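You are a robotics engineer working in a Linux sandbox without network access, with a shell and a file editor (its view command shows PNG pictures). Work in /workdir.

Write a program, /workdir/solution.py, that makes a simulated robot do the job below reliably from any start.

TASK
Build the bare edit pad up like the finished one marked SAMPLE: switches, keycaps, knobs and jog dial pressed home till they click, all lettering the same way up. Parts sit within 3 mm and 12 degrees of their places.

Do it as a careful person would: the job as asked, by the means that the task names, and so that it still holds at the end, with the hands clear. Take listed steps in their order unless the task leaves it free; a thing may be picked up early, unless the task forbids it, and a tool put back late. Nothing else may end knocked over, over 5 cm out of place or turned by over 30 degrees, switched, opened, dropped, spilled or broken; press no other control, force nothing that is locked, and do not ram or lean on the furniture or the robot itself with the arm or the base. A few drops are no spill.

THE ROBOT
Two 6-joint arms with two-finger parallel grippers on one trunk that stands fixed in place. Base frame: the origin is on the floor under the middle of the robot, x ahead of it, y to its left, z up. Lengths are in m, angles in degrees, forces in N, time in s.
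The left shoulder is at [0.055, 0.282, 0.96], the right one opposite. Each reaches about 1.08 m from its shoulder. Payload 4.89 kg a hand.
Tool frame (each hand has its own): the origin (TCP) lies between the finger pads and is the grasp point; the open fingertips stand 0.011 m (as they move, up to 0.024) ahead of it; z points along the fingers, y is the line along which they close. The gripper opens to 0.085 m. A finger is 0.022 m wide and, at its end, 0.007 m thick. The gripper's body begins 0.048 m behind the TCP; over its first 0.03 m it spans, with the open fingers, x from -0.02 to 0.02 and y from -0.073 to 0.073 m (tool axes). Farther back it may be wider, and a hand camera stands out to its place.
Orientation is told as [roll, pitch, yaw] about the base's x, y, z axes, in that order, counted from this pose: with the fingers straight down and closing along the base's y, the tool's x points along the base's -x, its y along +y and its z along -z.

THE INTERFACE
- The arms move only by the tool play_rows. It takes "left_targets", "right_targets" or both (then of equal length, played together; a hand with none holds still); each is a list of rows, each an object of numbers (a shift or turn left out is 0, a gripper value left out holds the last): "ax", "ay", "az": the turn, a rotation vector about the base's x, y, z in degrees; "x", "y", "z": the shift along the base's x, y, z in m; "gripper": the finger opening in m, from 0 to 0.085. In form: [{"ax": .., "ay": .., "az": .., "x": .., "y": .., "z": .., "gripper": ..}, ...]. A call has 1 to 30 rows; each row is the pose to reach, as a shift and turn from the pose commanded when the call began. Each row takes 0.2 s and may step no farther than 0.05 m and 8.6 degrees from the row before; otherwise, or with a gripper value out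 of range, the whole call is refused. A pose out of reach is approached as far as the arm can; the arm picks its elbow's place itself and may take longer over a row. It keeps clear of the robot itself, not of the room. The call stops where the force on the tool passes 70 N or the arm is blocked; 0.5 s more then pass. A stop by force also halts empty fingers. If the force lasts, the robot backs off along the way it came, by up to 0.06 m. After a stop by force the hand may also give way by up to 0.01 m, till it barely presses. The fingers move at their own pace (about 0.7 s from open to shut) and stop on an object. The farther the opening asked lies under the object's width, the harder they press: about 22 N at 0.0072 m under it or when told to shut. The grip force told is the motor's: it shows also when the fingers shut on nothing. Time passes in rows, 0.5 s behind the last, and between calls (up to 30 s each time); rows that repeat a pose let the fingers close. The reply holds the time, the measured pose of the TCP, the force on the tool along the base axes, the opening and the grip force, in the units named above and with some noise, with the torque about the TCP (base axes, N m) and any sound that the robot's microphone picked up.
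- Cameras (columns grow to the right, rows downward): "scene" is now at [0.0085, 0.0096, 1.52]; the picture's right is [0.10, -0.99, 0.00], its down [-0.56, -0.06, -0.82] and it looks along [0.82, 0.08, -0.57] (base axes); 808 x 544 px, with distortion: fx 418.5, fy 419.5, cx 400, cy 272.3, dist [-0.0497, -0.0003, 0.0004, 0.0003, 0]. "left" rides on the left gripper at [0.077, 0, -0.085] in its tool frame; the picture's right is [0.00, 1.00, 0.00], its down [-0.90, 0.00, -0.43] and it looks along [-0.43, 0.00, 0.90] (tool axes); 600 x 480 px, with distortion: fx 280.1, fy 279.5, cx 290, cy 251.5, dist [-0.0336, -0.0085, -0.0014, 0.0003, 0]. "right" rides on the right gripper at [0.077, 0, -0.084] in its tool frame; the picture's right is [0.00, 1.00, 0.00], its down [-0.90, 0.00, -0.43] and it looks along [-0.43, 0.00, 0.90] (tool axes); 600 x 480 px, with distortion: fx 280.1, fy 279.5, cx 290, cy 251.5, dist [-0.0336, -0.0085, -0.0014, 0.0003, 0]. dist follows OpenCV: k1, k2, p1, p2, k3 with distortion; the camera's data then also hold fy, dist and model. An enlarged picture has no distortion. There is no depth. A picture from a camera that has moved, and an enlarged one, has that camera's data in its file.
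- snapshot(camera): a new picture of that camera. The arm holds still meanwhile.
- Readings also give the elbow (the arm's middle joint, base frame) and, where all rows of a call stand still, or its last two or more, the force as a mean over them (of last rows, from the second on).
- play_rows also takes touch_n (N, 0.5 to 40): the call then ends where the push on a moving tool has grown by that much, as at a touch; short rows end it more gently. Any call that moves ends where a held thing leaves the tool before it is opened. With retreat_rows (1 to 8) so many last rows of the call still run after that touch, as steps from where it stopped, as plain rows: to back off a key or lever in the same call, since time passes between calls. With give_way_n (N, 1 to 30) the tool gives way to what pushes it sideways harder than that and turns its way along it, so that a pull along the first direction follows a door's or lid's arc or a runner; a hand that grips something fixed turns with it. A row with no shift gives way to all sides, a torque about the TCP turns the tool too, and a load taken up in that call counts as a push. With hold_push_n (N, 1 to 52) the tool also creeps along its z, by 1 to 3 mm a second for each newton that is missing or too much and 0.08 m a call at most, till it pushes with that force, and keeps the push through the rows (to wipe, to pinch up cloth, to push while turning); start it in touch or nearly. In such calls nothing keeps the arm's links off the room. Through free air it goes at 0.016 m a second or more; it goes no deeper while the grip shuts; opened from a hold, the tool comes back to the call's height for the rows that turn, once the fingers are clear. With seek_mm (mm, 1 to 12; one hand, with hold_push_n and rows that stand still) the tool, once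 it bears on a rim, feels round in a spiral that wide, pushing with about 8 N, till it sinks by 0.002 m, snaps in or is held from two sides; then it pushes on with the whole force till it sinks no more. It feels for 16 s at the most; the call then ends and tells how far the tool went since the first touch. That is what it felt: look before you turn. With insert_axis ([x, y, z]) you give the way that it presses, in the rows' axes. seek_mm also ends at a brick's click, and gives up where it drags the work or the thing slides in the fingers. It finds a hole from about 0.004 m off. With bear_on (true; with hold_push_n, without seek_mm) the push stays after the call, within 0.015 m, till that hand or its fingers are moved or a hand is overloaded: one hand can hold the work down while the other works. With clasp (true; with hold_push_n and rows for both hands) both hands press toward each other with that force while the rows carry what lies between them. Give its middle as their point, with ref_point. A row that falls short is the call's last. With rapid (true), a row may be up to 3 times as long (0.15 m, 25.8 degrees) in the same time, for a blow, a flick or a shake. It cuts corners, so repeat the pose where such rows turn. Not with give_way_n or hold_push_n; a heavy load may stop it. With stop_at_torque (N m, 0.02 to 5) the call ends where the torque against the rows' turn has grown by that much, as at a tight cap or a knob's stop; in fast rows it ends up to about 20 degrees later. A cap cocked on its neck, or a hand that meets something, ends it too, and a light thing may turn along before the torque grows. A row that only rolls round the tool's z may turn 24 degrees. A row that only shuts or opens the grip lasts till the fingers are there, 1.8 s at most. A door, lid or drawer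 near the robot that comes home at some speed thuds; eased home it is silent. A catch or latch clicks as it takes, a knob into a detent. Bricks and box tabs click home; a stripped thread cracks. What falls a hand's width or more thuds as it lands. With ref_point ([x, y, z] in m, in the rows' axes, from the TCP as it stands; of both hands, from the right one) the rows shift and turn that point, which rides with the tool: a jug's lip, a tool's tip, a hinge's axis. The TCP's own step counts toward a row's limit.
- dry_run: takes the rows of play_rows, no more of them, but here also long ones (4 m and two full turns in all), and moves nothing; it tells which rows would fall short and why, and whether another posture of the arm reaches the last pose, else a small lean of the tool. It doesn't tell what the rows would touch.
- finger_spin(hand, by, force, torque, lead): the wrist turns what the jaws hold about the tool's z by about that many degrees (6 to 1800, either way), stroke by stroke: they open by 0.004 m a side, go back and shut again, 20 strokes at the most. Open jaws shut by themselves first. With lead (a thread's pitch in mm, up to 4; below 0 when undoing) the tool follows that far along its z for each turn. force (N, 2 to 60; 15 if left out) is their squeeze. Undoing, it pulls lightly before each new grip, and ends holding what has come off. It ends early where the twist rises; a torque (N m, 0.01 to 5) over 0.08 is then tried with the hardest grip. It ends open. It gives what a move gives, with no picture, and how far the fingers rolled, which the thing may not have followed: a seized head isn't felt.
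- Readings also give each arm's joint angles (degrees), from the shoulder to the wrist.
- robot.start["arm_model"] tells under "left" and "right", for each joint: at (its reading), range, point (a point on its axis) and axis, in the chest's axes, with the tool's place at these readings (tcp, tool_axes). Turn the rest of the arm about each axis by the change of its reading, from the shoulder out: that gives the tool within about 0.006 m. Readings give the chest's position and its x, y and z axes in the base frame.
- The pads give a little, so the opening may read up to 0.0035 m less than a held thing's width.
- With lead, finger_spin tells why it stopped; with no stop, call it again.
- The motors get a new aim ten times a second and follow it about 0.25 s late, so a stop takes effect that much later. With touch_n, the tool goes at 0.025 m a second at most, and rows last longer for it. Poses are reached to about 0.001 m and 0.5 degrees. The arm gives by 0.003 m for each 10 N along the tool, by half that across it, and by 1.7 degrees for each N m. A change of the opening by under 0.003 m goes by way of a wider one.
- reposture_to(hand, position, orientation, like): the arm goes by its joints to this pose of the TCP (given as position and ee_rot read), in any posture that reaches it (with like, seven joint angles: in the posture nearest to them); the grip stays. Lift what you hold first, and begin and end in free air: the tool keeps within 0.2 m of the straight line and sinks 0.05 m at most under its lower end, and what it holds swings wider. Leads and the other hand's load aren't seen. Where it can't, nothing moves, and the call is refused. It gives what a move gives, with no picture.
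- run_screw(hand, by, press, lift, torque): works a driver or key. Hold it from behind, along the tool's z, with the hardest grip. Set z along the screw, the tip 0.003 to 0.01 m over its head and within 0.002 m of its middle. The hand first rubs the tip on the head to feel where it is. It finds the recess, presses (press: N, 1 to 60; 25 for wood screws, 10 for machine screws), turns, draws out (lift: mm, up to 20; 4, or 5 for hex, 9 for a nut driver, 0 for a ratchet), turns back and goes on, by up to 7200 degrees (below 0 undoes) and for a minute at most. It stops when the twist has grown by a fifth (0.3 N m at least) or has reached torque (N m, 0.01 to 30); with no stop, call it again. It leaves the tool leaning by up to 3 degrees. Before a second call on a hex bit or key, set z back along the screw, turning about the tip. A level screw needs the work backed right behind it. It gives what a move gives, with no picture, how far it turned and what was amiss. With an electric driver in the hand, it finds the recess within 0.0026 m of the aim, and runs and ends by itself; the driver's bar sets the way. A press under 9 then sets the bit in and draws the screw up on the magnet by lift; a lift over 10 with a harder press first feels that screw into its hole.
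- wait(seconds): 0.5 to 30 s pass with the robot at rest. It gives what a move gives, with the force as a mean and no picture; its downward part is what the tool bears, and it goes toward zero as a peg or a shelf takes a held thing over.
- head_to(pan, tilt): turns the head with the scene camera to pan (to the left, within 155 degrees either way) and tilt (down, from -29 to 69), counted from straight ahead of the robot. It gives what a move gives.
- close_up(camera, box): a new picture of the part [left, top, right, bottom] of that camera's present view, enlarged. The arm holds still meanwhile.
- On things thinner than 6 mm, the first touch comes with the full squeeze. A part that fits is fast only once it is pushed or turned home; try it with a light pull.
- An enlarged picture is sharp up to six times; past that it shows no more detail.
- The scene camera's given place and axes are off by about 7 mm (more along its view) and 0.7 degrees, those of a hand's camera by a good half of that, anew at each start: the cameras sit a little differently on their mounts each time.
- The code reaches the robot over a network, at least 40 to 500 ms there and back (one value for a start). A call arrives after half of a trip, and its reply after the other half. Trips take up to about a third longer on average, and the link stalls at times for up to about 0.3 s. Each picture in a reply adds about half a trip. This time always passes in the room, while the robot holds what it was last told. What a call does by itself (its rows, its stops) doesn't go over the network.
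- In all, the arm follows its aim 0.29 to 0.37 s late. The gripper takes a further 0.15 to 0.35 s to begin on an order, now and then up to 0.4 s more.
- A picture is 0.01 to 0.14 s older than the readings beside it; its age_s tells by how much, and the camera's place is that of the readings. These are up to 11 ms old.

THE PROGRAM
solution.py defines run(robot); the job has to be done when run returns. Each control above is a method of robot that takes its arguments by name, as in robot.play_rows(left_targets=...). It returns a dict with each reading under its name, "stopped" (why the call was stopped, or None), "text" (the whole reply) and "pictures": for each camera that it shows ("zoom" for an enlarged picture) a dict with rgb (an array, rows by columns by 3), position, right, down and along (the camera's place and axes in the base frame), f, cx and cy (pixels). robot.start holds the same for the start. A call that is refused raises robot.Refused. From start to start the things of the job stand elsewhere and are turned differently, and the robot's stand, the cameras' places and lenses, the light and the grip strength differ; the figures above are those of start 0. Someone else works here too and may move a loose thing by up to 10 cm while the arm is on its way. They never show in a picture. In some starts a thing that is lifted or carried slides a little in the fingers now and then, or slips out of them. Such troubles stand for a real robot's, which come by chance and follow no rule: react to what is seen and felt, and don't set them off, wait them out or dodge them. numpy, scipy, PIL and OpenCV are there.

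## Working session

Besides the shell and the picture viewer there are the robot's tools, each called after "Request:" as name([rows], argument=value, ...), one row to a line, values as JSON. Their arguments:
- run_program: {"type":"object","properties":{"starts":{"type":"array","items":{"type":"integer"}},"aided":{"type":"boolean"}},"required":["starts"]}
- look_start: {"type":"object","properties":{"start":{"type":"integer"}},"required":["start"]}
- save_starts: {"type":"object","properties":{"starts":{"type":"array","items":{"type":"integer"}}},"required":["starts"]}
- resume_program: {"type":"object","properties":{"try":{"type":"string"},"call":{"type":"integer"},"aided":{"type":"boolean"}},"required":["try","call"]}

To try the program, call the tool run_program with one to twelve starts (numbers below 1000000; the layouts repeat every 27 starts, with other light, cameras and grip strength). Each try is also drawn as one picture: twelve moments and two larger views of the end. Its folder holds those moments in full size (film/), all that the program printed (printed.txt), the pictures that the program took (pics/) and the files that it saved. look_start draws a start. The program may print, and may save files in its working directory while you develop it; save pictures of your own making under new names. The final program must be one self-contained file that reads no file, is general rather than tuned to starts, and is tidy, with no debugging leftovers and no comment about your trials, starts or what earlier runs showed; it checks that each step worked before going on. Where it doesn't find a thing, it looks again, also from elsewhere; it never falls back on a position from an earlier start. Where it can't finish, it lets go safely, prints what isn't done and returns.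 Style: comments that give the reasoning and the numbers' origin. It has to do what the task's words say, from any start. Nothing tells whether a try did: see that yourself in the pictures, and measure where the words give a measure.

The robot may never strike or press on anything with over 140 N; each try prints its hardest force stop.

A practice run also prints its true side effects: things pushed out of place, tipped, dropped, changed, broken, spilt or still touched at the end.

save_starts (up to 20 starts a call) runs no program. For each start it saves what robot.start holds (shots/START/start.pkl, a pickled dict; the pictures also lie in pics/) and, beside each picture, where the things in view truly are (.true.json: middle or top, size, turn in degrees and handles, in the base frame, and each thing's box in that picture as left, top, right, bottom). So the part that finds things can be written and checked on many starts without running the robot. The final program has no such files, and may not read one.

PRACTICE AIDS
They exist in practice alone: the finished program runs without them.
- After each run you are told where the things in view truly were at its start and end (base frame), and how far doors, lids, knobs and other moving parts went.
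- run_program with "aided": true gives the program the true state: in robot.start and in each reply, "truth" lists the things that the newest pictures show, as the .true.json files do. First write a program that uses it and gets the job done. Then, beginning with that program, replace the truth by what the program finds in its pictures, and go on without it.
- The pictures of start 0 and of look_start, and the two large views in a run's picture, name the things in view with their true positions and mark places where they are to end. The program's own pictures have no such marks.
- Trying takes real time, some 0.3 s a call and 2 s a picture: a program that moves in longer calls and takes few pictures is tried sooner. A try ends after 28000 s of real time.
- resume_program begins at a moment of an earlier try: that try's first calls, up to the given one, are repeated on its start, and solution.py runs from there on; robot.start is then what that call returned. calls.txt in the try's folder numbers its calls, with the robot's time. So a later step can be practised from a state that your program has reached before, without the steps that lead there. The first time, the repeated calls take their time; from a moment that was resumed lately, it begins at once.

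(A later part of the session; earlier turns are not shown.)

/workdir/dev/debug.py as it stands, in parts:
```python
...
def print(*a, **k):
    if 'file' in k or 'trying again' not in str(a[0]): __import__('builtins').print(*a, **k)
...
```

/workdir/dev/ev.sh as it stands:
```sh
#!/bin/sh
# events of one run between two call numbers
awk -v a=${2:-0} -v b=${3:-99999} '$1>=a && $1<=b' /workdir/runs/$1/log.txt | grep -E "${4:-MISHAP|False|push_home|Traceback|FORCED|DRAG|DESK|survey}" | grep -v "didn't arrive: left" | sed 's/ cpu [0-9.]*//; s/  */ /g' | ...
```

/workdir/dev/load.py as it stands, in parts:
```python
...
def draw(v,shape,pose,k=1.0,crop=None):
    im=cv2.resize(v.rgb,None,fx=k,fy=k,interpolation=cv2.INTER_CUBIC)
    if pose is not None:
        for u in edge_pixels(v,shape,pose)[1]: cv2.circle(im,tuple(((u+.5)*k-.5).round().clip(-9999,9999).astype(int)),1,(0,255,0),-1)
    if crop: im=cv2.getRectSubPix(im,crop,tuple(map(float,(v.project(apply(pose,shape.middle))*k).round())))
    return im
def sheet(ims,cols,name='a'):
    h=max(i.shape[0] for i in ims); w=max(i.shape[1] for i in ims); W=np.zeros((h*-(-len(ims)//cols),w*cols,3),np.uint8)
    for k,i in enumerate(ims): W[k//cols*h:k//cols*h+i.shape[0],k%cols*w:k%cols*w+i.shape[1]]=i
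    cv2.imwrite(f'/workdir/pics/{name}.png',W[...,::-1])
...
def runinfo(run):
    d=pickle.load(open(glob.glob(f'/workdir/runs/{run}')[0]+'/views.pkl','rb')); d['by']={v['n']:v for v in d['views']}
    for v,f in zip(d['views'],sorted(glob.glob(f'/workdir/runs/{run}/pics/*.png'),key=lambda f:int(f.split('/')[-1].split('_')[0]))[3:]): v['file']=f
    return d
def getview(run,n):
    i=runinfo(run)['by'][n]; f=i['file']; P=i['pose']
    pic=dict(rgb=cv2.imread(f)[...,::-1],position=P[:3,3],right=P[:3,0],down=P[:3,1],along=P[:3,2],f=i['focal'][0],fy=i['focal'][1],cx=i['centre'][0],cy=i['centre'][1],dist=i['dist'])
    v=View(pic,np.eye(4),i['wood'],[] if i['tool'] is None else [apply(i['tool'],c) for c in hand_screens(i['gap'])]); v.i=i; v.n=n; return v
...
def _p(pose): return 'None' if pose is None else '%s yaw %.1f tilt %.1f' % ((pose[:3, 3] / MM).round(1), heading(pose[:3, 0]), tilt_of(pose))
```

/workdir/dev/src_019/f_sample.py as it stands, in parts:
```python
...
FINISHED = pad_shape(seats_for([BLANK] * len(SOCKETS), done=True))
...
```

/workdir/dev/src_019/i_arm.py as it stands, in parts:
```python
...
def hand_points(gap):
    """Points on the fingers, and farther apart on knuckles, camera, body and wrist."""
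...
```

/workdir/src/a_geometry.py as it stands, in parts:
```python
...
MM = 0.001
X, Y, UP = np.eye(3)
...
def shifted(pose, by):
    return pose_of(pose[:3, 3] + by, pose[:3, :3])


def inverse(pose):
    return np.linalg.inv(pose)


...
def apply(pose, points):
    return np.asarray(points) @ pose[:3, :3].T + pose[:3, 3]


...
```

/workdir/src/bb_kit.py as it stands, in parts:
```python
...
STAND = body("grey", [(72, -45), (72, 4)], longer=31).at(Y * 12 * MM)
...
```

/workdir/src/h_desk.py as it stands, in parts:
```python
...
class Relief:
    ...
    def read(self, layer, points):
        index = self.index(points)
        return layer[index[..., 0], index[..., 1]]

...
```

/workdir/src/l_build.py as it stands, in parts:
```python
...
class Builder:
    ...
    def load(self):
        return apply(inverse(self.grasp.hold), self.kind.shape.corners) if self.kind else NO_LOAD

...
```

Request:
run_program(starts=[17,18,20,26,119,25], aided=true)

```text
start 17: the program ran to its end; ended at 1789 s after 1226 calls; force stops 0; side effects: none; picture: runs/020_start17/film.png
truly, at the start (base frame, m): bare edit pad middle [0.795, 0.15, 0.798], turned -90.0 degrees; key switch middle [0.688, 0.244, 0.787], turned -1.0 degrees; rec keycap middle [0.77, 0.012, 0.786], turned 61.0 degrees; key switch middle [0.892, 0.096, 0.787], turned 176.0 degrees; play keycap middle [0.742, -0.144, 0.786], turned 90.0 degrees; key switch middle [0.873, 0.226, 0.787], turned -159.0 degrees; stop keycap middle [0.755, -0.098, 0.786], turned 9.0 degrees; key switch middle [0.83, 0.31, 0.787], turned 76.0 degrees; loop keycap middle [0.682, 0.066, 0.786], turned -85.0 degrees; key switch middle [0.678, 0.293, 0.787], turned 118.0 degrees; undo keycap middle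 [0.812, -0.248, 0.786], turned -57.0 degrees; key switch middle [0.883, 0.268, 0.787], turned 106.0 degrees; mark keycap middle [0.884, 0.143, 0.786], turned 161.0 degrees; key switch middle [0.816, 0.363, 0.787], turned -110.0 degrees; solo keycap middle [0.727, -0.047, 0.786], turned -50.0 degrees; key switch middle [0.729, -0.006, 0.787], turned 129.0 degrees
truly, at the end (base frame, m): bare edit pad middle [0.798, 0.18, 0.798], turned -90.0 degrees; rec keycap middle [0.778, 0.254, 0.817], turned -89.0 degrees; key switch middle [0.818, 0.254, 0.807], turned -179.0 degrees; play keycap middle [0.778, 0.231, 0.817], turned -90.0 degrees; stop keycap middle [0.778, 0.208, 0.817], turned -90.0 degrees; loop keycap middle [0.778, 0.185, 0.817], turned -90.0 degrees; undo keycap middle [0.818, 0.254, 0.817], turned -90.0 degrees; mark keycap middle [0.818, 0.231, 0.817], turned -90.0 degrees; key switch middle [0.778, 0.254, 0.807], turned -180.0 degrees; solo keycap middle [0.818, 0.208, 0.817], turned -90.0 degrees; save keycap middle [0.818, 0.185, 0.817], turned -90.0 degrees; small pad knob middle [0.827, 0.106, 0.814], turned -83.0 degrees; small pad knob middle [0.827, 0.144, 0.814], turned -119.0 degrees; jog dial middle [0.781, 0.125, 0.814], turned -94.0 degrees; a two piano key middle [0.536, -0.567, 0.67], turned to -0.0 degrees (shut 0.0, open 3.0); g two piano key middle [0.536, -0.542, 0.67], turned to -0.0 degrees (shut 0.0, open 3.0)
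truly, parts that move: a two piano key turns from 0 (shut) to 3 (open) degrees: -0 at the start, -0 to -0 on the way, -0 at the end; g two piano key turns from 0 (shut) to 3 (open) degrees: -0 at the start, -0 to -0 on the way, -0 at the end
The pad is built up.

start 18: the program ran to its end; ended at 5380 s after 2835 calls; force stops 0; side effects: pad knob0 on the floor; picture: runs/020_start18/film.png
truly, at the start (base frame, m): bare edit pad middle [0.845, 0.05, 0.798], turned -90.0 degrees; key switch middle [0.741, 0.121, 0.787], turned 2.0 degrees; rec keycap middle [0.811, -0.116, 0.786], turned -51.0 degrees; key switch middle [0.886, 0.327, 0.787], turned 170.0 degrees; play keycap middle [0.934, -0.327, 0.786], turned 85.0 degrees; key switch middle [0.731, 0.157, 0.787], turned 163.0 degrees; stop keycap middle [0.818, -0.33, 0.786], turned -22.0 degrees; key switch middle [0.933, 0.245, 0.787], turned 38.0 degrees; loop keycap middle [0.725, -0.145, 0.786], turned 62.0 degrees; key switch middle [0.871, 0.234, 0.787], turned 149.0 degrees; undo keycap middle [0.793, -0.178, 0.786], turned -52.0 degrees; key switch middle [0.942, -0.006, 0.787], turned 76.0 degrees; mark keycap middle [0.864, -0.347, 0.786], turned 101.0 degrees; key switch middle [0.911, 0.196, 0.787], turned -44.0 degrees; solo keycap middle [0.748, -0.04, 0.786], turned 131.0 degrees; key switch middle [0.942, 0.083, 0.787], turned 45.0 degrees
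truly, at the end (base frame, m): bare edit pad middle [0.845, 0.05, 0.798], turned -90.0 degrees; key switch middle [0.825, 0.078, 0.807], turned 90.0 degrees; rec keycap middle [0.825, 0.124, 0.817], turned -90.0 degrees; key switch middle [0.825, 0.101, 0.807], turned 90.0 degrees; play keycap middle [0.825, 0.101, 0.817], turned -90.0 degrees; key switch middle [0.825, 0.055, 0.807], turned 90.0 degrees; stop keycap middle [0.825, 0.078, 0.817], turned -90.0 degrees; key switch middle [0.865, 0.078, 0.807], turned 90.0 degrees; loop keycap middle [0.825, 0.055, 0.817], turned -90.0 degrees; undo keycap middle [0.865, 0.124, 0.817], turned -90.0 degrees; mark keycap middle [0.865, 0.101, 0.817], turned -90.0 degrees; key switch middle [0.865, 0.055, 0.807], turned -90.0 degrees; solo keycap middle [0.865, 0.078, 0.817], turned -91.0 degrees; save keycap middle [0.865, 0.055, 0.817], turned -90.0 degrees; small pad knob middle [0.874, 0.014, 0.814], turned -111.0 degrees; jog dial middle [0.828, -0.005, 0.814], turned 78.0 degrees
truly, parts that move: d two piano key turns from 0 (shut) to 3 (open) degrees: -0 at the start, -0 to -0 on the way, -0 at the end; c two piano key turns from 0 (shut) to 3 (open) degrees: -0 at the start, -0 to -0 on the way, -0 at the end; e two piano key turns from 0 (shut) to 3 (open) degrees: -0 at the start, -0 to -0 on the way, -0 at the end; f two piano key turns from 0 (shut) to 3 (open) degrees: -0 at the start, -0 to -0 on the way, -0 at the end; g two piano key turns from 0 (shut) to 3 (open) degrees: -0 at the start, -0 to -0 on the way, -0 at the end; tape forward key slides from 0 (shut) to 3 (open) mm: -0 at the start, -0 to -0 on the way, -0 at the end; tape stop key slides from 0 (shut) to 3 (open) mm: -0 at the start, -0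 to -0 on the way, -0 at the end; tape play key slides from 0 (shut) to 3 (open) mm: -0 at the start, -0 to -0 on the way, -0 at the end
Not done: knob

start 20: the program ran to its end; ended at 1372 s after 987 calls; force stops 0; side effects: none; picture: runs/020_start20/film.png
truly, at the start (base frame, m): bare edit pad middle [0.795, 0.1, 0.798], turned -90.0 degrees; key switch middle [0.693, 0.18, 0.787], turned 119.0 degrees; rec keycap middle [0.7, -0.003, 0.786], turned 44.0 degrees; key switch middle [0.881, 0.207, 0.787], turned -136.0 degrees; play keycap middle [0.715, -0.08, 0.786], turned 96.0 degrees; key switch middle [0.864, 0.475, 0.787], turned -149.0 degrees; stop keycap middle [0.851, -0.25, 0.786], turned 83.0 degrees; key switch middle [0.89, 0.133, 0.787], turned -135.0 degrees; loop keycap middle [0.693, 0.113, 0.786], turned -63.0 degrees; key switch middle [0.794, 0.469, 0.787], turned 120.0 degrees; undo keycap middle [0.718, -0.122, 0.786], turned 126.0 degrees; key switch middle [0.885, 0.327, 0.787], turned 76.0 degrees; mark keycap middle [0.744, -0.279, 0.786], turned 23.0 degrees; key switch middle [0.874, 0.375, 0.787], turned -65.0 degrees; solo keycap middle [0.672, -0.105, 0.786], turned -42.0 degrees; key switch middle [0.706, 0.409, 0.787], turned -124.0 degrees
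truly, at the end (base frame, m): bare edit pad middle [0.794, 0.1, 0.798], turned -90.0 degrees; key switch middle [0.814, 0.174, 0.807], turned 90.0 degrees; rec keycap middle [0.774, 0.174, 0.817], turned -91.0 degrees; play keycap middle [0.774, 0.151, 0.817], turned -91.0 degrees; key switch middle [0.814, 0.128, 0.807], turned -90.0 degrees; stop keycap middle [0.774, 0.128, 0.817], turned -91.0 degrees; key switch middle [0.774, 0.105, 0.807], turned 90.0 degrees; loop keycap middle [0.774, 0.105, 0.817], turned -90.0 degrees; undo keycap middle [0.814, 0.174, 0.817], turned -91.0 degrees; mark keycap middle [0.814, 0.151, 0.817], turned -90.0 degrees; key switch middle [0.814, 0.151, 0.807], turned 0.0 degrees; solo keycap middle [0.814, 0.128, 0.817], turned -90.0 degrees; save keycap middle [0.814, 0.105, 0.817], turned -90.0 degrees; small pad knob middle [0.823, 0.026, 0.814], turned 63.0 degrees; small pad knob middle [0.823, 0.064, 0.814], turned -34.0 degrees; jog dial middle [0.777, 0.045, 0.814], turned -123.0 degrees
The pad is built up.

start 26: the program ran to its end; ended at 2196 s after 1231 calls; force stops 0; side effects: none; picture: runs/020_start26/film.png
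truly, at the start (base frame, m): bare edit pad middle [0.895, 0.1, 0.798], turned -90.0 degrees; key switch middle [0.994, 0.171, 0.787], turned -119.0 degrees; rec keycap middle [0.896, -0.029, 0.786], turned -117.0 degrees; key switch middle [0.804, 0.203, 0.787], turned 34.0 degrees; play keycap middle [0.832, -0.046, 0.786], turned -69.0 degrees; key switch middle [0.802, 0.163, 0.787], turned 151.0 degrees; stop keycap middle [0.798, 0.03, 0.786], turned 67.0 degrees; key switch middle [0.982, 0.061, 0.787], turned -171.0 degrees; loop keycap middle [0.805, 0.08, 0.786], turned -128.0 degrees; key switch middle [0.784, 0.493, 0.787], turned -44.0 degrees; undo keycap middle [0.83, -0.182, 0.786], turned 168.0 degrees; key switch middle [0.784, 0.407, 0.787], turned 50.0 degrees; mark keycap middle [0.825, -0.278, 0.786], turned 134.0 degrees; key switch middle [0.869, 0.471, 0.787], turned 109.0 degrees; solo keycap middle [0.811, -0.091, 0.786], turned -168.0 degrees; key switch middle [0.896, 0.408, 0.787], turned 93.0 degrees
truly, at the end (base frame, m): bare edit pad middle [0.894, 0.1, 0.798], turned -90.0 degrees; rec keycap middle [0.874, 0.174, 0.817], turned -90.0 degrees; play keycap middle [0.874, 0.151, 0.817], turned -90.0 degrees; stop keycap middle [0.874, 0.128, 0.817], turned -90.0 degrees; loop keycap middle [0.874, 0.105, 0.817], turned -90.0 degrees; undo keycap middle [0.914, 0.174, 0.817], turned -90.0 degrees; mark keycap middle [0.914, 0.151, 0.817], turned -90.0 degrees; key switch middle [0.914, 0.105, 0.807], turned -180.0 degrees; solo keycap middle [0.914, 0.128, 0.817], turned -90.0 degrees; key switch middle [0.874, 0.105, 0.807], turned 0.0 degrees; save keycap middle [0.914, 0.105, 0.817], turned -90.0 degrees; small pad knob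 middle [0.927, 0.379, 0.788], turned 149.0 degrees; small pad knob middle [0.924, 0.064, 0.814], turned 149.0 degrees; jog dial middle [0.878, 0.045, 0.814], turned 165.0 degrees; orange memory stick middle [1.035, 0.337, 0.784], turned -128.0 degrees; switch block middle [0.845, 0.305, 0.787], turned -90.0 degrees
, line 1706, in follow_pad
    rough = search([view], shape, [spun(self.pad, yaw) for yaw in yaws], reach, 1.7 * MM)
  File "solution.py", line 476, in search
    scores = np.mean([edge_scores(view, shape, poses, offsets, step) for view in views], 0)
                      ~~~~~~~~~~~^^^^^^^^^^^^^^^^^^^^^^^^^^^^^^^^^^^
  File "solution.py", line 450, in edge_scores
    small = cv2.resize(view.rgb, None, fx=shrink, fy=shrink, interpolation=cv2.INTER_AREA)
cv2.error: OpenCV(4.12.0) /io/opencv/modules/imgproc/src/resize.cpp:4214: error: (-215:Assertion failed) !dsize.empty() in function 'resize'

start 119: the program ran to its end; ended at 1607 s after 1179 calls; force stops 0; side effects: none; picture: runs/020_start119/film.png
truly, at the start (base frame, m): bare edit pad middle [0.895, 0.1, 0.798], turned -90.0 degrees; key switch middle [0.941, 0.432, 0.787], turned -179.0 degrees; rec keycap middle [0.824, -0.044, 0.786], turned -161.0 degrees; key switch middle [0.907, 0.295, 0.787], turned 108.0 degrees; play keycap middle [0.781, 0.125, 0.786], turned -83.0 degrees; key switch middle [0.899, 0.467, 0.787], turned 121.0 degrees; stop keycap middle [0.808, 0.009, 0.786], turned 30.0 degrees; key switch middle [0.992, 0.151, 0.787], turned -71.0 degrees; loop keycap middle [0.777, -0.052, 0.786], turned 142.0 degrees; key switch middle [0.98, 0.329, 0.787], turned 119.0 degrees; undo keycap middle [0.822, -0.108, 0.786], turned -58.0 degrees; key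 switch middle [0.857, 0.412, 0.787], turned 59.0 degrees; mark keycap middle [0.804, -0.207, 0.786], turned 59.0 degrees; key switch middle [0.905, 0.402, 0.787], turned 173.0 degrees; solo keycap middle [0.796, 0.164, 0.786], turned 63.0 degrees; key switch middle [0.989, 0.058, 0.787], turned -144.0 degrees
truly, at the end (base frame, m): bare edit pad middle [0.894, 0.1, 0.798], turned -90.0 degrees; key switch middle [0.914, 0.105, 0.807], turned 90.0 degrees; rec keycap middle [0.874, 0.174, 0.817], turned -90.0 degrees; play keycap middle [0.874, 0.151, 0.817], turned -90.0 degrees; key switch middle [0.874, 0.174, 0.807], turned 90.0 degrees; stop keycap middle [0.874, 0.128, 0.817], turned -90.0 degrees; key switch middle [0.914, 0.128, 0.807], turned -90.0 degrees; loop keycap middle [0.874, 0.105, 0.817], turned -90.0 degrees; key switch middle [0.874, 0.105, 0.807], turned 180.0 degrees; undo keycap middle [0.914, 0.174, 0.817], turned -90.0 degrees; mark keycap middle [0.914, 0.151, 0.817], turned -90.0 degrees; key switch middle [0.914, 0.174, 0.807], turned -179.0 degrees; solo keycap middle [0.914, 0.128, 0.817], turned -90.0 degrees; key switch middle [0.914, 0.151, 0.807], turned -90.0 degrees; save keycap middle [0.914, 0.105, 0.817], turned -90.0 degrees; small pad knob middle [0.923, 0.064, 0.814], turned 162.0 degrees
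truly, parts that move: f two piano key turns from 0 (shut) to 3 (open) degrees: -0 at the start, -0 to -0 on the way, -0 at the end; e two piano key turns from 0 (shut) to 3 (open) degrees: -0 at the start, -0 to -0 on the way, -0 at the end; tape forward key slides from 0 (shut) to 3 (open) mm: -0 at the start, -0 to -0 on the way, -0 at the end
The pad is built up.

start 25: the program ran to its end; ended at 1543 s after 1016 calls; force stops 0; side effects: none; picture: runs/020_start25/film.png
truly, at the start (base frame, m): bare edit pad middle [0.814, 0.095, 0.798], turned -177.0 degrees; key switch middle [0.902, 0.323, 0.787], turned -168.0 degrees; rec keycap middle [0.798, -0.062, 0.786], turned -89.0 degrees; key switch middle [0.852, 0.402, 0.787], turned -127.0 degrees; play keycap middle [0.817, -0.006, 0.786], turned 163.0 degrees; key switch middle [0.721, 0.32, 0.787], turned 43.0 degrees; stop keycap middle [0.778, -0.22, 0.786], turned -77.0 degrees; key switch middle [0.744, -0.126, 0.787], turned 27.0 degrees; loop keycap middle [0.819, -0.11, 0.786], turned -73.0 degrees; key switch middle [0.721, 0.229, 0.787], turned 63.0 degrees; undo keycap middle [0.716, -0.024, 0.786], turned 179.0 degrees; key switch middle [0.878, 0.181, 0.787], turned 126.0 degrees; mark keycap middle [0.933, -0.355, 0.786], turned -16.0 degrees; key switch middle [0.759, -0.007, 0.787], turned -84.0 degrees; solo keycap middle [0.93, 0.01, 0.786], turned 171.0 degrees; key switch middle [0.863, -0.009, 0.787], turned 52.0 degrees
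truly, at the end (base frame, m): bare edit pad middle [0.814, 0.095, 0.798], turned -177.0 degrees; key switch middle [0.864, 0.118, 0.807], turned -177.0 degrees; rec keycap middle [0.886, 0.119, 0.817], turned -177.0 degrees; play keycap middle [0.864, 0.118, 0.817], turned -177.0 degrees; key switch middle [0.843, 0.076, 0.807], turned 93.0 degrees; stop keycap middle [0.841, 0.116, 0.817], turned -177.0 degrees; loop keycap middle [0.818, 0.115, 0.817], turned -177.0 degrees; key switch middle [0.818, 0.115, 0.807], turned 93.0 degrees; undo keycap middle [0.889, 0.079, 0.817], turned -177.0 degrees; mark keycap middle [0.866, 0.078, 0.817], turned -177.0 degrees; key switch middle [0.866, 0.078, 0.807], turned -87.0 degrees; solo keycap middle [0.843, 0.076, 0.817], turned -176.0 degrees; key switch middle [0.889, 0.079, 0.807], turned 93.0 degrees; save keycap middle [0.82, 0.075, 0.817], turned -177.0 degrees; small pad knob middle [0.779, 0.064, 0.814], turned 111.0 degrees; small pad knob middle [0.741, 0.062, 0.814], turned 111.0 degrees
The pad is built up.
```

```bash
cd /workdir; cp -r src dev/src_020; for r in 17 18 20 26 119 25; do echo "== $r"; dev/ev.sh 020_start$r 0 1500 "MISHAP|False|push_home|Traceback|FORCED|DRAG|DESK|survey" 100 | tail -n +3; done | cut -c1-100
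```

```text
== 17
 139 198 FORCED DROP switch [817.8 206.7 834.1]
 161 228 FORCED DROP switch [817.5 207.3 834.3]
 173 239 grasp switch left cost 4.4 DESK tilt 0 slant 20 lean 9 tip [-6.8 0. 2.8] stretch 0.747 roll
 179 255 MISHAP the hand was stopped on its way down
 205 291 MISHAP the hand was stopped on its way down
 235 340 MISHAP the hand was stopped on its way down
 239 346 FORCED DROP switch [711.4 215.1 815.6]
 389 567 grasp switch left cost 10.2 DESK tilt 100 slant 20 lean 121 tip [1.5 0. 8.5] stretch 0.758 
 409 603 grasp switch left cost 6.7 DESK tilt 22 slant 35 lean 55 tip [-0. 0. 5.2] stretch 0.736 rol
 440 657 MISHAP the hand was stopped on its way down
 454 674 grasp switch left cost 10.8 DESK tilt 0 slant 22 lean 29 tip [0. 4.5 3.4] stretch 0.700 rol
 462 692 MISHAP the hand was stopped on its way down
 472 701 grasp switch left DRAG [-47.6 -27.5 0. ] slant 0 lean 47 tip [-6.9 6.9 10.8] stretch 0.642 
 499 752 MISHAP the hand was stopped on its way down
 513 769 grasp switch left DRAG [-47.6 -27.5 0. ] slant 0 lean 40 tip [-6.9 6.9 10.8] stretch 0.642 
 544 826 MISHAP the hand was stopped on its way down
 558 841 grasp switch left cost 6.5 DESK tilt 0 slant 41 lean 35 tip [-2.2 0. 8. ] stretch 0.719 rol
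 646 968 grasp blue keycap right cost 3.0 DESK tilt 0 slant 0 lean 0 tip [-0. -0. 1.5] stretch 0.666
 690 1044 MISHAP it has slid in the fingers
 851 1262 grasp red keycap left cost 3.0 DESK tilt 0 slant 0 lean 0 tip [0. 0. 1.5] stretch 0.713 ro
 861 1282 FORCED DROP red keycap [743.8 -15.2 818.3]
 872 1295 grasp red keycap left cost 3.0 DESK tilt 0 slant 0 lean 0 tip [0. 0. 1.5] stretch 0.712 ro
 905 1350 MISHAP the arm didn't arrive: stopped in row 12 (left hand): the held thing left the tool;
1072 1592 FORCED DROP knob [851.7 347.8 837.8]
== 18
 62 107 grasp switch left cost 3.3 DESK tilt 0 slant 15 lean 15 tip [-0. -0.9 4.3] stretch 0.777 rol
 117 200 grasp switch left cost 3.5 DESK tilt 0 slant 20 lean 20 tip [-0. -0.9 5.3] stretch 0.788 ro
 304 527 FORCED DROP switch [824. 77.5 834.7]
 325 565 push_home switch True
 351 613 FORCED DROP switch [824.8 54.7 833.9]
 370 635 grasp switch left cost 6.9 DESK tilt 22 slant 30 lean 60 tip [ 0.8 -0. 7.2] stretch 0.569 r
 381 660 FORCED DROP switch [767.3 62.7 825.6]
 401 685 grasp switch left cost 10.2 DESK tilt 100 slant 20 lean 121 tip [1.5 0. 8.5] stretch 0.758 
 420 723 grasp switch left cost 6.8 DESK tilt 22 slant 25 lean 65 tip [1.7 0. 6.9] stretch 0.764 rol
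 471 812 grasp blue keycap right cost 3.0 DESK tilt 0 slant 0 lean 0 tip [-0. -0. 1.5] stretch 0.666
 524 914 grasp orange keycap right cost 3.0 DESK tilt 0 slant 0 lean 0 tip [0. 0. 1.5] stretch 0.701
 604 1062 push_home purple keycap True
 631 1107 MISHAP it has slid in the fingers
 717 1254 grasp green keycap right DRAG [-55. 0. 0.] slant 30 lean 30 tip [ 6.7 -5.4 16.4] stretch 0
 732 1282 grasp green keycap right cost 3.0 DESK tilt 0 slant 0 lean 0 tip [-0. 0. 1.5] stretch 0.71
 792 1394 grasp black keycap right cost 3.0 DESK tilt 0 slant 0 lean 0 tip [-0. 0. 1.5] stretch 0.65
 805 1426 FORCED DROP black keycap [ 799.8 -189.9 818.2]
 824 1449 grasp black keycap right cost 6.6 DESK tilt 32 slant 25 lean 67 tip [2.7 0. 3.7] stretch 0
 918 1620 FORCED DROP knob [775.3 287.8 846.1]
 977 1719 grasp knob left cost 6.1 DESK tilt 12 slant 40 lean 50 tip [-0.8 0. 7.1] stretch 0.524 rol
 989 1744 FORCED DROP knob [759.6 141.7 816.6]
1041 1830 survey
1106 1951 grasp knob left cost 13.6 DESK tilt 62 slant 50 lean 112 tip [-1.4 0. 6.2] stretch 0.676 r
1109 1966 MISHAP it is no longer where it was
1168 2072 survey
1257 2244 survey
1402 2529 SEAT 17 knob False
== 20
 128 174 FORCED DROP switch [814.5 128.6 833.7]
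 169 239 FORCED DROP switch [815.9 128.1 834.9]
 199 292 MISHAP it is no longer where it was
 346 477 grasp switch left cost 5.6 DESK tilt 11 slant 25 lean 52 tip [2.2 0. 8.4] stretch 0.789 rol
 407 574 grasp switch left cost 6.7 DESK tilt 22 slant 35 lean 55 tip [-0. 0. 5.2] stretch 0.686 rol
 496 693 grasp orange keycap right cost 3.0 DESK tilt 0 slant 0 lean 0 tip [-0. 0. 1.5] stretch 0.59
 531 752 FORCED DROP orange keycap [746.9 -52.9 885.3]
 673 930 grasp green keycap left cost 3.0 DESK tilt 0 slant 0 lean 0 tip [0. 0. 1.5] stretch 0.719 r
 743 1026 grasp black keycap right DRAG [ -0. -15. 0.] slant 15 lean 15 tip [ 9.6 1.2 14. ] stretch 
 766 1071 MISHAP the hand was stopped on its way down
 775 1082 grasp black keycap right DRAG [-15. -26. 0.] slant 20 lean 20 tip [ 3.7 8.6 14.8] stretch 
 896 1260 FORCED DROP knob [823.1 26.9 841.9]
 917 1292 push_home knob True
== 26
 91 159 grasp switch left cost 4.3 DESK tilt 0 slant 25 lean 25 tip [0.7 0. 6.1] stretch 0.792 roll 
 103 186 FORCED DROP switch [940.8 298.5 832. ]
 135 236 FORCED DROP switch [898.3 375.2 836.1]
 147 252 grasp switch left cost 16.2 DESK tilt 100 slant 35 lean 143 tip [-3.1 0. 5.1] stretch 0.712
 155 275 MISHAP the hand was stopped on its way down
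 168 292 grasp switch left cost 4.0 DESK tilt 0 slant 20 lean 20 tip [-0. -0.9 5.3] stretch 0.776 ro
 228 391 grasp switch left cost 3.9 DESK tilt 0 slant 10 lean 10 tip [-0. -0.7 3.4] stretch 0.786 ro
 453 784 grasp switch left cost 5.5 DESK tilt 11 slant 30 lean 47 tip [ 0.9 -0. 6.7] stretch 0.775 r
 506 886 grasp blue keycap right cost 7.8 DESK tilt 0 slant 10 lean 10 tip [-1.9 0. 3.4] stretch 0.6
 561 992 grasp orange keycap right cost 10.3 DESK tilt 0 slant 15 lean 15 tip [-1.6 0. 4.3] stretch 
 620 1100 grasp purple keycap left cost 4.4 DESK tilt 0 slant 0 lean 0 tip [ 2. -0. 1.5] stretch 0.8
 672 1185 grasp white keycap left cost 18.4 DESK tilt 0 slant 40 lean 40 tip [0. 2.9 8.6] stretch 0.
 920 1624 FORCED DROP knob [918.9 301. 839.1]
 943 1661 grasp knob left cost 7.3 DESK tilt 12 slant 25 lean 62 tip [-3.6 0. 8.2] stretch 0.790 rol
 978 1730 FORCED DROP knob [942.6 154.7 837.1]
1005 1775 grasp knob left cost 10.4 DESK tilt 90 slant 20 lean 110 tip [-4.1 0. 9.3] stretch 0.784 r
1015 1803 FORCED DROP knob [930. 326. 825.]
1030 1822 grasp knob left cost 10.1 DESK tilt 90 slant 10 lean 100 tip [-6. 0. 8.9] stretch 0.781 ro
1052 1865 grasp knob left cost 7.1 DESK tilt 12 slant 30 lean 60 tip [-2.4 0. 8.7] stretch 0.784 rol
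1063 1895 FORCED DROP knob [977.7 309.9 817. ]
1079 1914 pad 1079 False 0.00 moved [0. 0. 0.] 0.00
1079 1914 pad 1079 False 0.00 moved [0. 0. 0.] 0.00
1082 1932 grasp knob left DRAG [-55. 0. 0.] slant 15 lean 165 tip [ 6.3 7.3 -2.7] stretch 0.779 roll
1101 1964 grasp knob left cost 12.3 DESK tilt 100 slant 25 lean 155 tip [ 0. 1. 10.4] stretch 0.789 
1121 2004 grasp knob left cost 6.9 DESK tilt 12 slant 40 lean 50 tip [-0.8 0. 7.1] stretch 0.565 rol
1141 2042 grasp knob left DRAG [-27.5 47.6 0. ] slant 10 lean 170 tip [ 8. -5.7 -1.9] stretch 0.772 
1150 2066 SEAT 17 knob False
1231 2192 Traceback (most recent call last):
== 119
 75 104 MISHAP the move was refused: row 1 steps farther than a row can; nothing moved
 131 171 grasp switch left cost 4.2 DESK tilt 0 slant 25 lean 25 tip [-0. -0.7 6.1] stretch 0.800 ro
 190 252 grasp switch left cost 4.6 DESK tilt 0 slant 25 lean 25 tip [0.7 0. 6.1] stretch 0.779 roll
 204 278 FORCED DROP switch [954.4 334.7 816.8]
 413 543 grasp switch left cost 10.5 DESK tilt 90 slant 25 lean 115 tip [1.7 0. 8.4] stretch 0.802 r
 433 579 grasp switch left cost 6.7 DESK tilt 22 slant 35 lean 55 tip [-0. 0. 5.2] stretch 0.779 rol
 449 603 FORCED DROP switch [930.7 452.2 818.4]
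 461 614 pad 461 False 0.00 moved [0. 0. 0.] 0.00
 461 614 pad 461 False 0.00 moved [0. 0. 0.] 0.00
 464 633 grasp switch left cost 10.4 DESK tilt 100 slant 15 lean 126 tip [2.1 0. 9.2] stretch 0.768 
 484 662 grasp switch left cost 6.7 DESK tilt 22 slant 35 lean 55 tip [-0. 0. 5.2] stretch 0.773 rol
 573 786 grasp orange keycap right cost 3.5 DESK tilt 0 slant 0 lean 0 tip [0. 0. 1.5] stretch 0.667
 664 919 push_home purple keycap True
 691 958 FORCED DROP white keycap [914.4 105.7 845.9]
 712 983 grasp white keycap left cost 7.2 DESK tilt 0 slant 15 lean 8 tip [ 2.1 -0. 1.9] stretch 0.7
 719 1004 MISHAP the hand was stopped on its way down
 766 1064 grasp white keycap left DRAG [ -0. -30. 0.] slant 10 lean 19 tip [-13.3 8.2 10.7] stretch 
 783 1096 grasp white keycap left cost 6.7 DESK tilt 0 slant 0 lean 0 tip [-0. 0. 1.4] stretch 0.793
1071 1472 FORCED DROP jog dial [878.5 44.1 842.1]
1083 1485 grasp jog dial left cost 4.2 DESK tilt 0 slant 10 lean 19 tip [-1.9 0. 1.5] stretch 0.800 
1095 1508 FORCED DROP jog dial [835.2 -49.8 817.7]
== 25
 73 114 FORCED DROP switch [889. 78.8 834.8]
 136 216 FORCED DROP switch [874.5 139.5 823.2]
 401 591 grasp orange keycap right cost 3.1 DESK tilt 0 slant 0 lean 0 tip [2. 0. 1.5] stretch 0.772
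 405 600 MISHAP the hand was stopped on its way down
 414 610 grasp orange keycap right cost 4.1 DESK tilt 0 slant 0 lean 0 tip [0. 4. 1.5] stretch 0.772
 418 621 MISHAP the hand was stopped on its way down
 427 633 grasp orange keycap right DRAG [-55. 0. 0.] slant 25 lean 25 tip [ 6.3 6.5 15.6] stretch 0.
 442 657 grasp orange keycap right cost 4.1 DESK tilt 0 slant 0 lean 0 tip [0. 4. 1.5] stretch 0.716
 477 722 FORCED DROP orange keycap [801.5 -40.1 829.1]
 496 740 grasp orange keycap right cost 11.6 DESK tilt 100 slant 35 lean 145 tip [0. 0.6 3.5] stretc
 512 772 FORCED DROP orange keycap [ 749.5 -172.2 826.1]
 584 875 grasp white keycap right cost 3.1 DESK tilt 0 slant 0 lean 0 tip [0. 2. 1.5] stretch 0.786 
 592 893 MISHAP the hand was stopped on its way down
 601 903 grasp white keycap left DRAG [-27.5 47.6 0. ] slant 20 lean 20 tip [ 4.8 -8.1 14.8] stretch
 718 1081 grasp black keycap right cost 3.0 DESK tilt 0 slant 0 lean 0 tip [-0. -0. 1.5] stretch 0.6
 772 1166 grasp yellow keycap right cost 3.1 DESK tilt 0 slant 0 lean 0 tip [-0. -2. 1.5] stretch 0.
 835 1272 FORCED DROP knob [780.5 63. 841.2]
 847 1284 grasp knob left cost 9.4 DESK tilt 90 slant 5 lean 85 tip [-6.9 0. 3.2] stretch 0.739 roll
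 866 1317 grasp knob right cost 5.9 DESK tilt 12 slant 40 lean 50 tip [-0.8 0. 7.1] stretch 0.746 ro
```

```bash
cd /workdir; dev/ev.sh 020_start119 60 80 . 150; echo; dev/ev.sh 020_start25 398 419 . 170; dev/ev.sh 020_start25 584 602 . 170; echo; dev/ev.sh 020_start17 165 240 "id |grasp|MISHAP|!|picked|truth" 160
```

```text
 62 83 id switch [58, 62] [980.6 328.2 787.4] -> switch q 0.89 [980.2 329.3 780. ] yaw 28.7 tilt 0.0
 62 83 grasp switch left cost 2.5 seat slant 6 lean 6 tip [2. 0. 7.5] stretch 0.798 roll 27 clash 0.0
 69 98 settle [-1.1 -0.4 -0.2] -> [0.2 1. 0.4] 3 rot [ 0.2 0. -0.1]
 71 100 settle [-1. 0.9 -0.3] -> [0.3 0.1 0.6] 1 rot [ 0.2 0. -0.1]
 73 102 picked switch gap 15.8
 74 104 ! play_rows stopped in row 6 (left hand): the held thing left the tool; the comman []
 75 104 MISHAP the move was refused: row 1 steps farther than a row can; nothing moved

 401 591 id orange keycap [397, 401] [ 932.8 -355. 786.1] -> orange keycap q 1.00 [ 933.3 -355.1 780.4] yaw -15.6 tilt 0.0 0.94 0.05 0.78 0.04
 401 591 grasp orange keycap right cost 3.1 DESK tilt 0 slant 0 lean 0 tip [2. 0. 1.5] stretch 0.772 roll -11 clash 10.3
 405 600 ! play_rows stopped in row 1 (right hand): the force on the tool changed by as muc []
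 405 600 MISHAP the hand was stopped on its way down
 414 610 id orange keycap [410, 414] [ 933.3 -355.1 786.1] -> orange keycap q 0.98 [ 933.2 -354.9 780.4] yaw -15.5 tilt 0.0 0.93 0.05 0.78 0.04
 414 610 grasp orange keycap right cost 4.1 DESK tilt 0 slant 0 lean 0 tip [0. 4. 1.5] stretch 0.772 roll 79 clash 11.4
 418 621 ! play_rows stopped in row 1 (right hand): the force on the tool changed by as muc []
 418 621 MISHAP the hand was stopped on its way down
 584 875 id white keycap [580, 584] [872.8 -55. 786.1] -> white keycap q 1.00 [872.5 -55.7 780.4] yaw 15.8 tilt 0.0 0.96 0.10 0.86 0.11
 584 875 grasp white keycap right cost 3.1 DESK tilt 0 slant 0 lean 0 tip [0. 2. 1.5] stretch 0.786 roll -90 clash 0.9
 591 891 settle [-1.1 0.1 -0.7] -> [0. 0.2 0.6] 2 rot [-0.2 0. 0.2]
 592 893 ! play_rows stopped in row 1 (right hand): the force on the tool changed by as muc []
 592 893 MISHAP the hand was stopped on its way down
 601 903 id white keycap [597, 601] [871. -57.2 786.1] -> white keycap q 0.96 [872.4 -56. 780.4] yaw 14.3 tilt 0.0 0.92 0.09 0.81 0.09
 601 903 grasp white keycap left DRAG [-27.5 47.6 0. ] slant 20 lean 20 tip [ 4.8 -8.1 14.8] stretch 0.759 roll -24 clash 0.0

 167 235 truth key switch [836. 192. 811.] -102.0 141
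 172 239 id switch [168, 172] [822.1 206.7 787.5] -> switch q 0.88 [814.8 206.2 802.9] yaw 28.1 tilt 11.5
 173 239 grasp switch left cost 4.4 DESK tilt 0 slant 20 lean 9 tip [-6.8 0. 2.8] stretch 0.747 roll 29 clash 1.2
 179 255 ! play_rows stopped in row 1 (left hand): the force on the tool changed by as much []
 179 255 MISHAP the hand was stopped on its way down
 192 267 id switch [188, 192] [816.5 362.8 790.5] -> switch q 0.87 [816.4 363.3 780.1] yaw 70.3 tilt 0.0
 192 267 grasp switch left cost 0.0 seat slant 0 lean 0 tip [-0. -0. 6.4] stretch 0.653 roll -26 clash 0.0
 201 284 picked switch gap 15.6
 204 288 truth key switch [817. 207. 841.] -180.0 0
 205 291 ! play_rows stopped in row 1 (left hand): the force on the tool changed by as much []
 205 291 MISHAP the hand was stopped on its way down
 208 297 ! play_rows stopped in row 1 (left hand): the force on the tool changed by as much []
 213 302 truth key switch [904. 218. 788.] -180.0 0
 218 306 id switch [214, 218] [833.9 232.4 805.5] -> white keycap q 0.38 [838.2 238.7 815.5] yaw 179.0 tilt 180.0 -0.01 0.06 0.05 0.11
 218 306 id switch [214, 218] [817.4 208.4 814.2] -> switch q 0.89 [815.2 206.1 803.5] yaw -61.8 tilt 9.9
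 219 306 grasp switch left cost 0.1 seat slant 10 lean 0 tip [2. 0. 6.4] stretch 0.719 roll -58 clash 0.0
 231 334 picked switch gap 15.7
 234 337 truth key switch [817. 208. 842.] 180.0 0
 235 340 ! play_rows stopped in row 1 (left hand): the force on the tool changed by as much []
 235 340 MISHAP the hand was stopped on its way down
```

```bash
cd /workdir; export OMP_NUM_THREADS=1; sed -n '73,77p' runs/020_start119/calls.txt | cut -c1-400; sed -n '403,406p' runs/020_start25/calls.txt | cut -c1-300; cat > dev/t.py <<'E'
exec(open('dev/load.py').read())
r='020_start25'; R=runinfo(r)
ns=[i['n'] for i in R['views'] if 395<=i['n']<=420 or 578<=i['n']<=592]; print(ns)
ims=[getview(r,n).rgb for n in (396,400,404,579,583,587)]
sheet([cv2.resize(i,(500,400)) for i in ims],3)
E
python dev/t.py
```

```text
73 102.4 s play_rows
74 104.2 s play_rows
75 105.2 s play_rows
76 106.7 s play_rows
77 107.6 s play_rows
403 598.1 s wait
404 598.3 s close_up
405 599.6 s play_rows
406 600.6 s play_rows
[396, 397, 400, 401, 404, 409, 410, 413, 414, 417, 579, 580, 583, 584, 588]Traceback (most recent call last):
  File "/workdir/dev/t.py", line 4, in <module>
    ims=[getview(r,n).rgb for n in (396,400,404,579,583,587)]
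         ~~~~~~~^^^^^
  File "<string>", line 34, in getview
KeyError: 587
```

```bash
cd /workdir; export OMP_NUM_THREADS=1; sed -i 's/583,587/583,588/' dev/t.py && python dev/t.py
```

```text
[396, 397, 400, 401, 404, 409, 410, 413, 414, 417, 579, 580, 583, 584, 588]
```

View /workdir/pics/a.png

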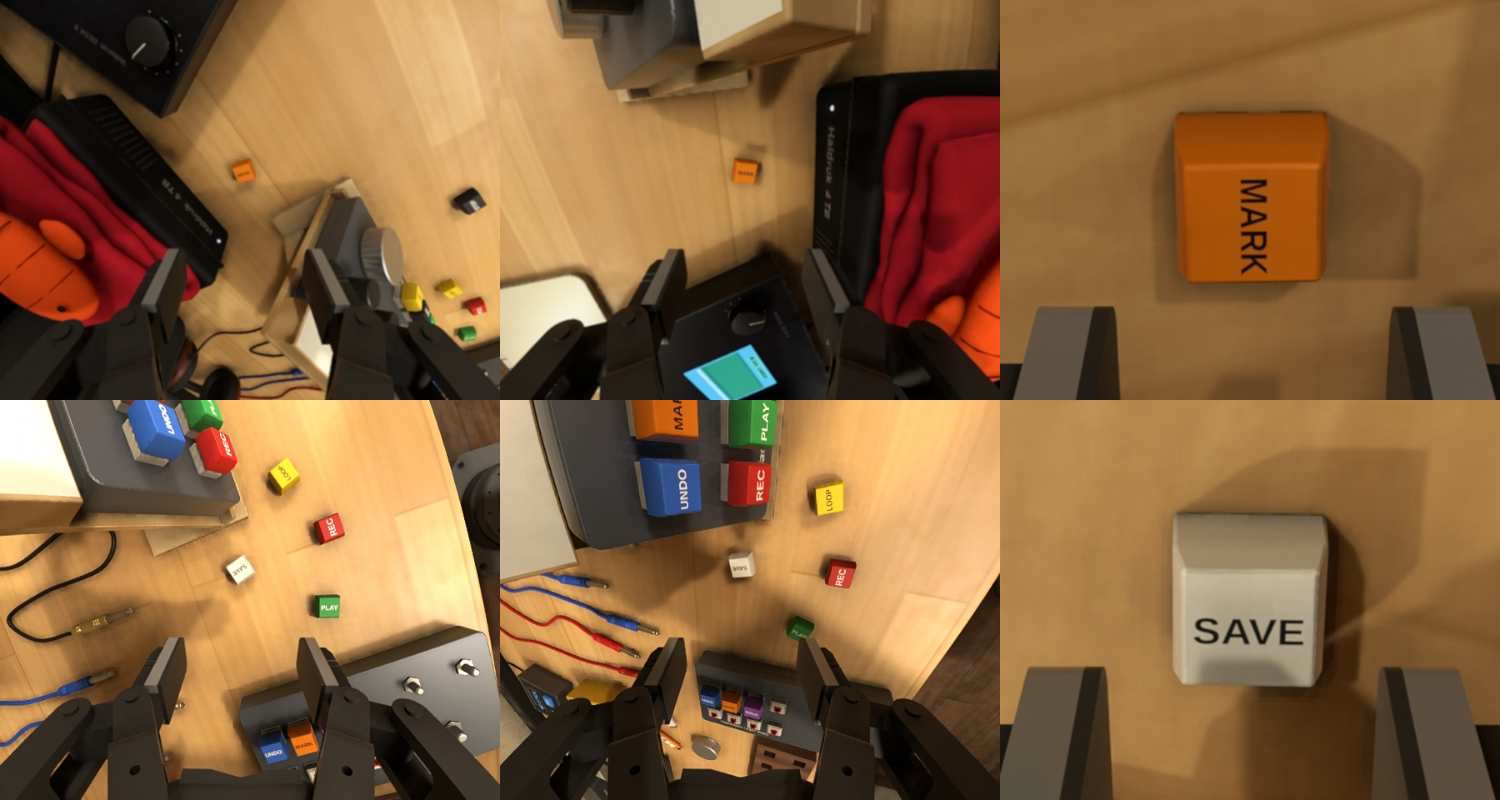

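View /workdir/runs/020_start25/film.png

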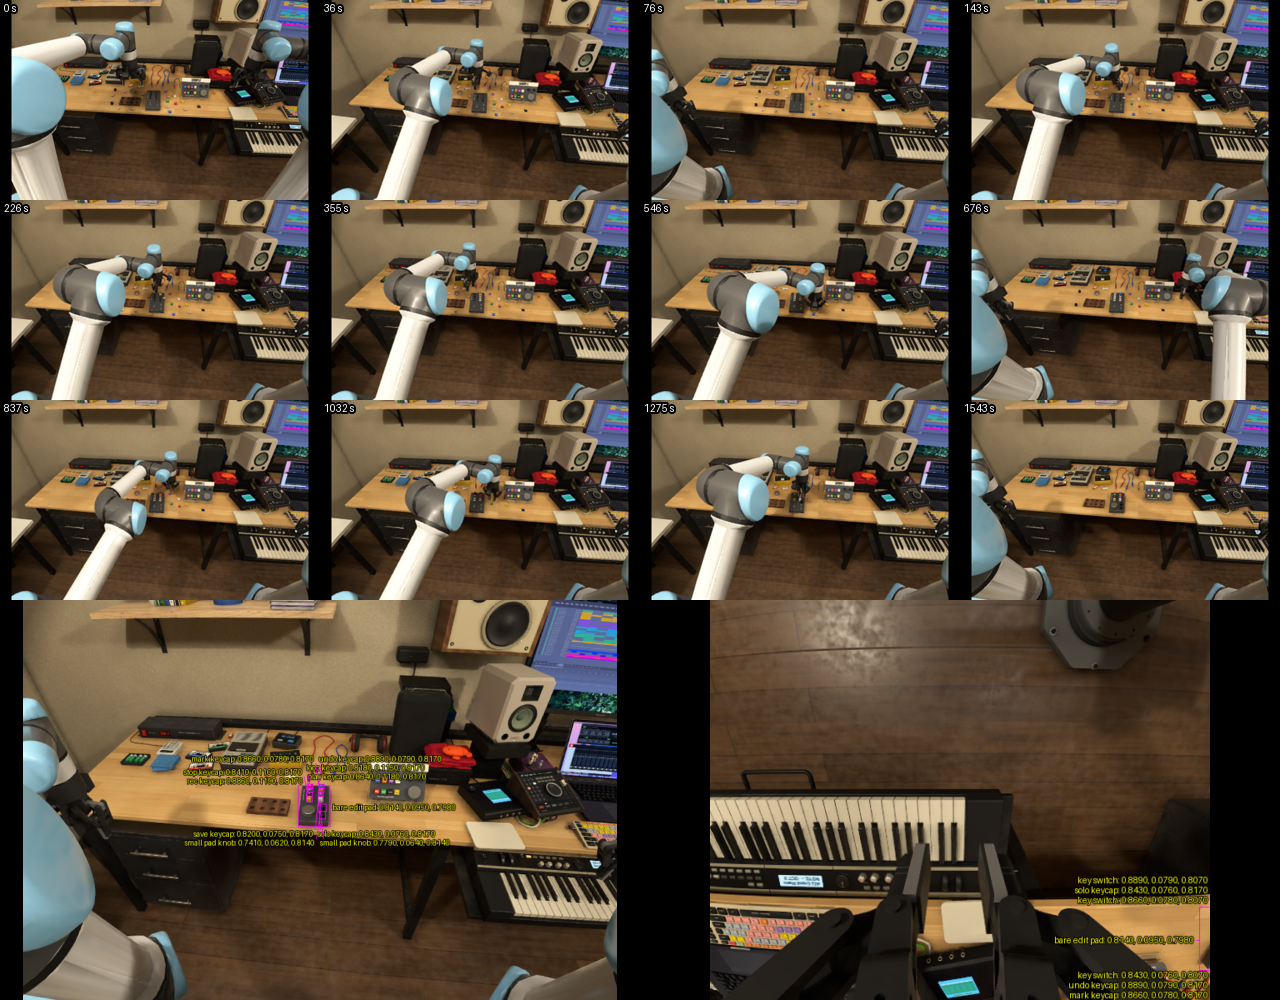

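```bash
cd /workdir; export OMP_NUM_THREADS=1; cat > dev/t.py <<'E'
exec(open('dev/load.py').read())
ims=[]
for r,n,m in (('020_start25',404,396),('020_start25',417,400),('020_start25',588,579),('020_start20',765,None)):
    R=runinfo(r); n=max(i['n'] for i in R['views'] if i['n']<=n); v=getview(r,n); S=R['sample']; print(r,n,_p(S),(v.i['tool'][:3,3]/MM).round(),v.i['gap'])
    for dz in (0,24,35):
        T=shifted(v.i['tool'],-UP*dz*MM); P=np.vstack(hand_points(v.i['gap'])); q=apply(inverse(S)@T,P)
        d=np.min([(q@p[:,:3].T+p[:,3]).max(1) for p in (STAND+FINISHED).planes],0); k=d.argmin()
        print('  ',dz,'dist %.1f'%(d[k]/MM),'hand',(P[k]/MM).round(),'sample',(q[k]/MM).round())
    if m: ims.append(draw(getview(r,m),STAND,S))
ims.append(draw(getview('020_start25',583),STAND,runinfo('020_start25')['sample']))
sheet(ims,2)
E
python dev/t.py; dev/ev.sh 020_start20 740 776 . 170
```

```text
020_start25 404 [ 880.1 -197.5  849.5] yaw -89.5 tilt 62.2 [ 936. -356.  841.] 0.0257
   0 dist -4.6 hand [ 18.  66. -68.] sample [ 92.  79. -21.]
   24 dist -10.8 hand [ 18.  66. -68.] sample [ 92.  58. -32.]
   35 dist -7.7 hand [ 18.  66. -68.] sample [ 92.  48. -37.]
020_start25 417 [ 880.1 -197.5  849.5] yaw -89.5 tilt 62.2 [ 934. -350.  842.] 0.0251
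   0 dist 13.3 hand [-38.   0. -76.] sample [116.  90. -23.]
   24 dist 13.3 hand [-38.   0. -76.] sample [116.  68. -34.]
   35 dist 13.3 hand [-38.   0. -76.] sample [116.  59. -40.]
020_start25 588 [ 880.1 -197.5  849.5] yaw -89.5 tilt 62.2 [871. -53. 840.] 0.0247
   0 dist 17.8 hand [-31.  22. -76.] sample [-121.   70.   12.]
   24 dist 14.2 hand [-38.   0. -76.] sample [-108.   39.   18.]
   35 dist 9.0 hand [-38.   0. -76.] sample [-108.   29.   13.]
020_start20 765 [ 787.  -115.6  850.4] yaw -90.0 tilt 62.1 [ 851. -268.  839.] 0.0245
   0 dist 11.7 hand [-38.   0. -76.] sample [115.  90. -30.]
   24 dist 11.8 hand [-38.   0. -76.] sample [115.  69. -41.]
   35 dist 11.9 hand [-38.   0. -76.] sample [115.  59. -47.]
 743 1026 id black keycap [739, 743] [ 852.8 -251.3 786. ] -> black keycap q 0.92 [ 851.2 -250.5 780.3] yaw 82.9 tilt 0.0 0.94 0.05 0.79 0.03
 743 1026 grasp black keycap right DRAG [ -0. -15. 0.] slant 15 lean 15 tip [ 9.6 1.2 14. ] stretch 0.694 roll 92 clash 0.0
 751 1043 settle [-0.6 -0.8 -0.8] -> [-0.8 0.1 0.2] 3 rot [-0. 0.1 -0.2]
 752 1045 ! play_rows stopped in row 5 (right hand): the force on the tool changed by as muc []
 757 1054 truth stop keycap [ 852. -265. 786.] 83.0 0
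 762 1060 id black keycap [758, 762] [ 851.2 -267. 786. ] -> black keycap q 0.97 [ 851.9 -265.3 780.3] yaw 83.1 tilt 0.0 0.95 0.07 0.79 0.05
 762 1060 grasp black keycap right cost 0.9 seat slant 0 lean 0 tip [-2. 0. 1.5] stretch 0.701 roll 82 clash 0.0
 766 1071 ! play_rows stopped in row 1 (right hand): the force on the tool changed by as muc []
 766 1071 MISHAP the hand was stopped on its way down
 775 1082 id black keycap [771, 775] [ 851.9 -266.8 786. ] -> black keycap q 0.97 [ 851.9 -265.3 780.3] yaw 83.3 tilt 0.0 0.95 0.07 0.79 0.06
 775 1082 grasp black keycap right DRAG [-15. -26. 0.] slant 20 lean 20 tip [ 3.7 8.6 14.8] stretch 0.773 roll -27 clash 0.2
```

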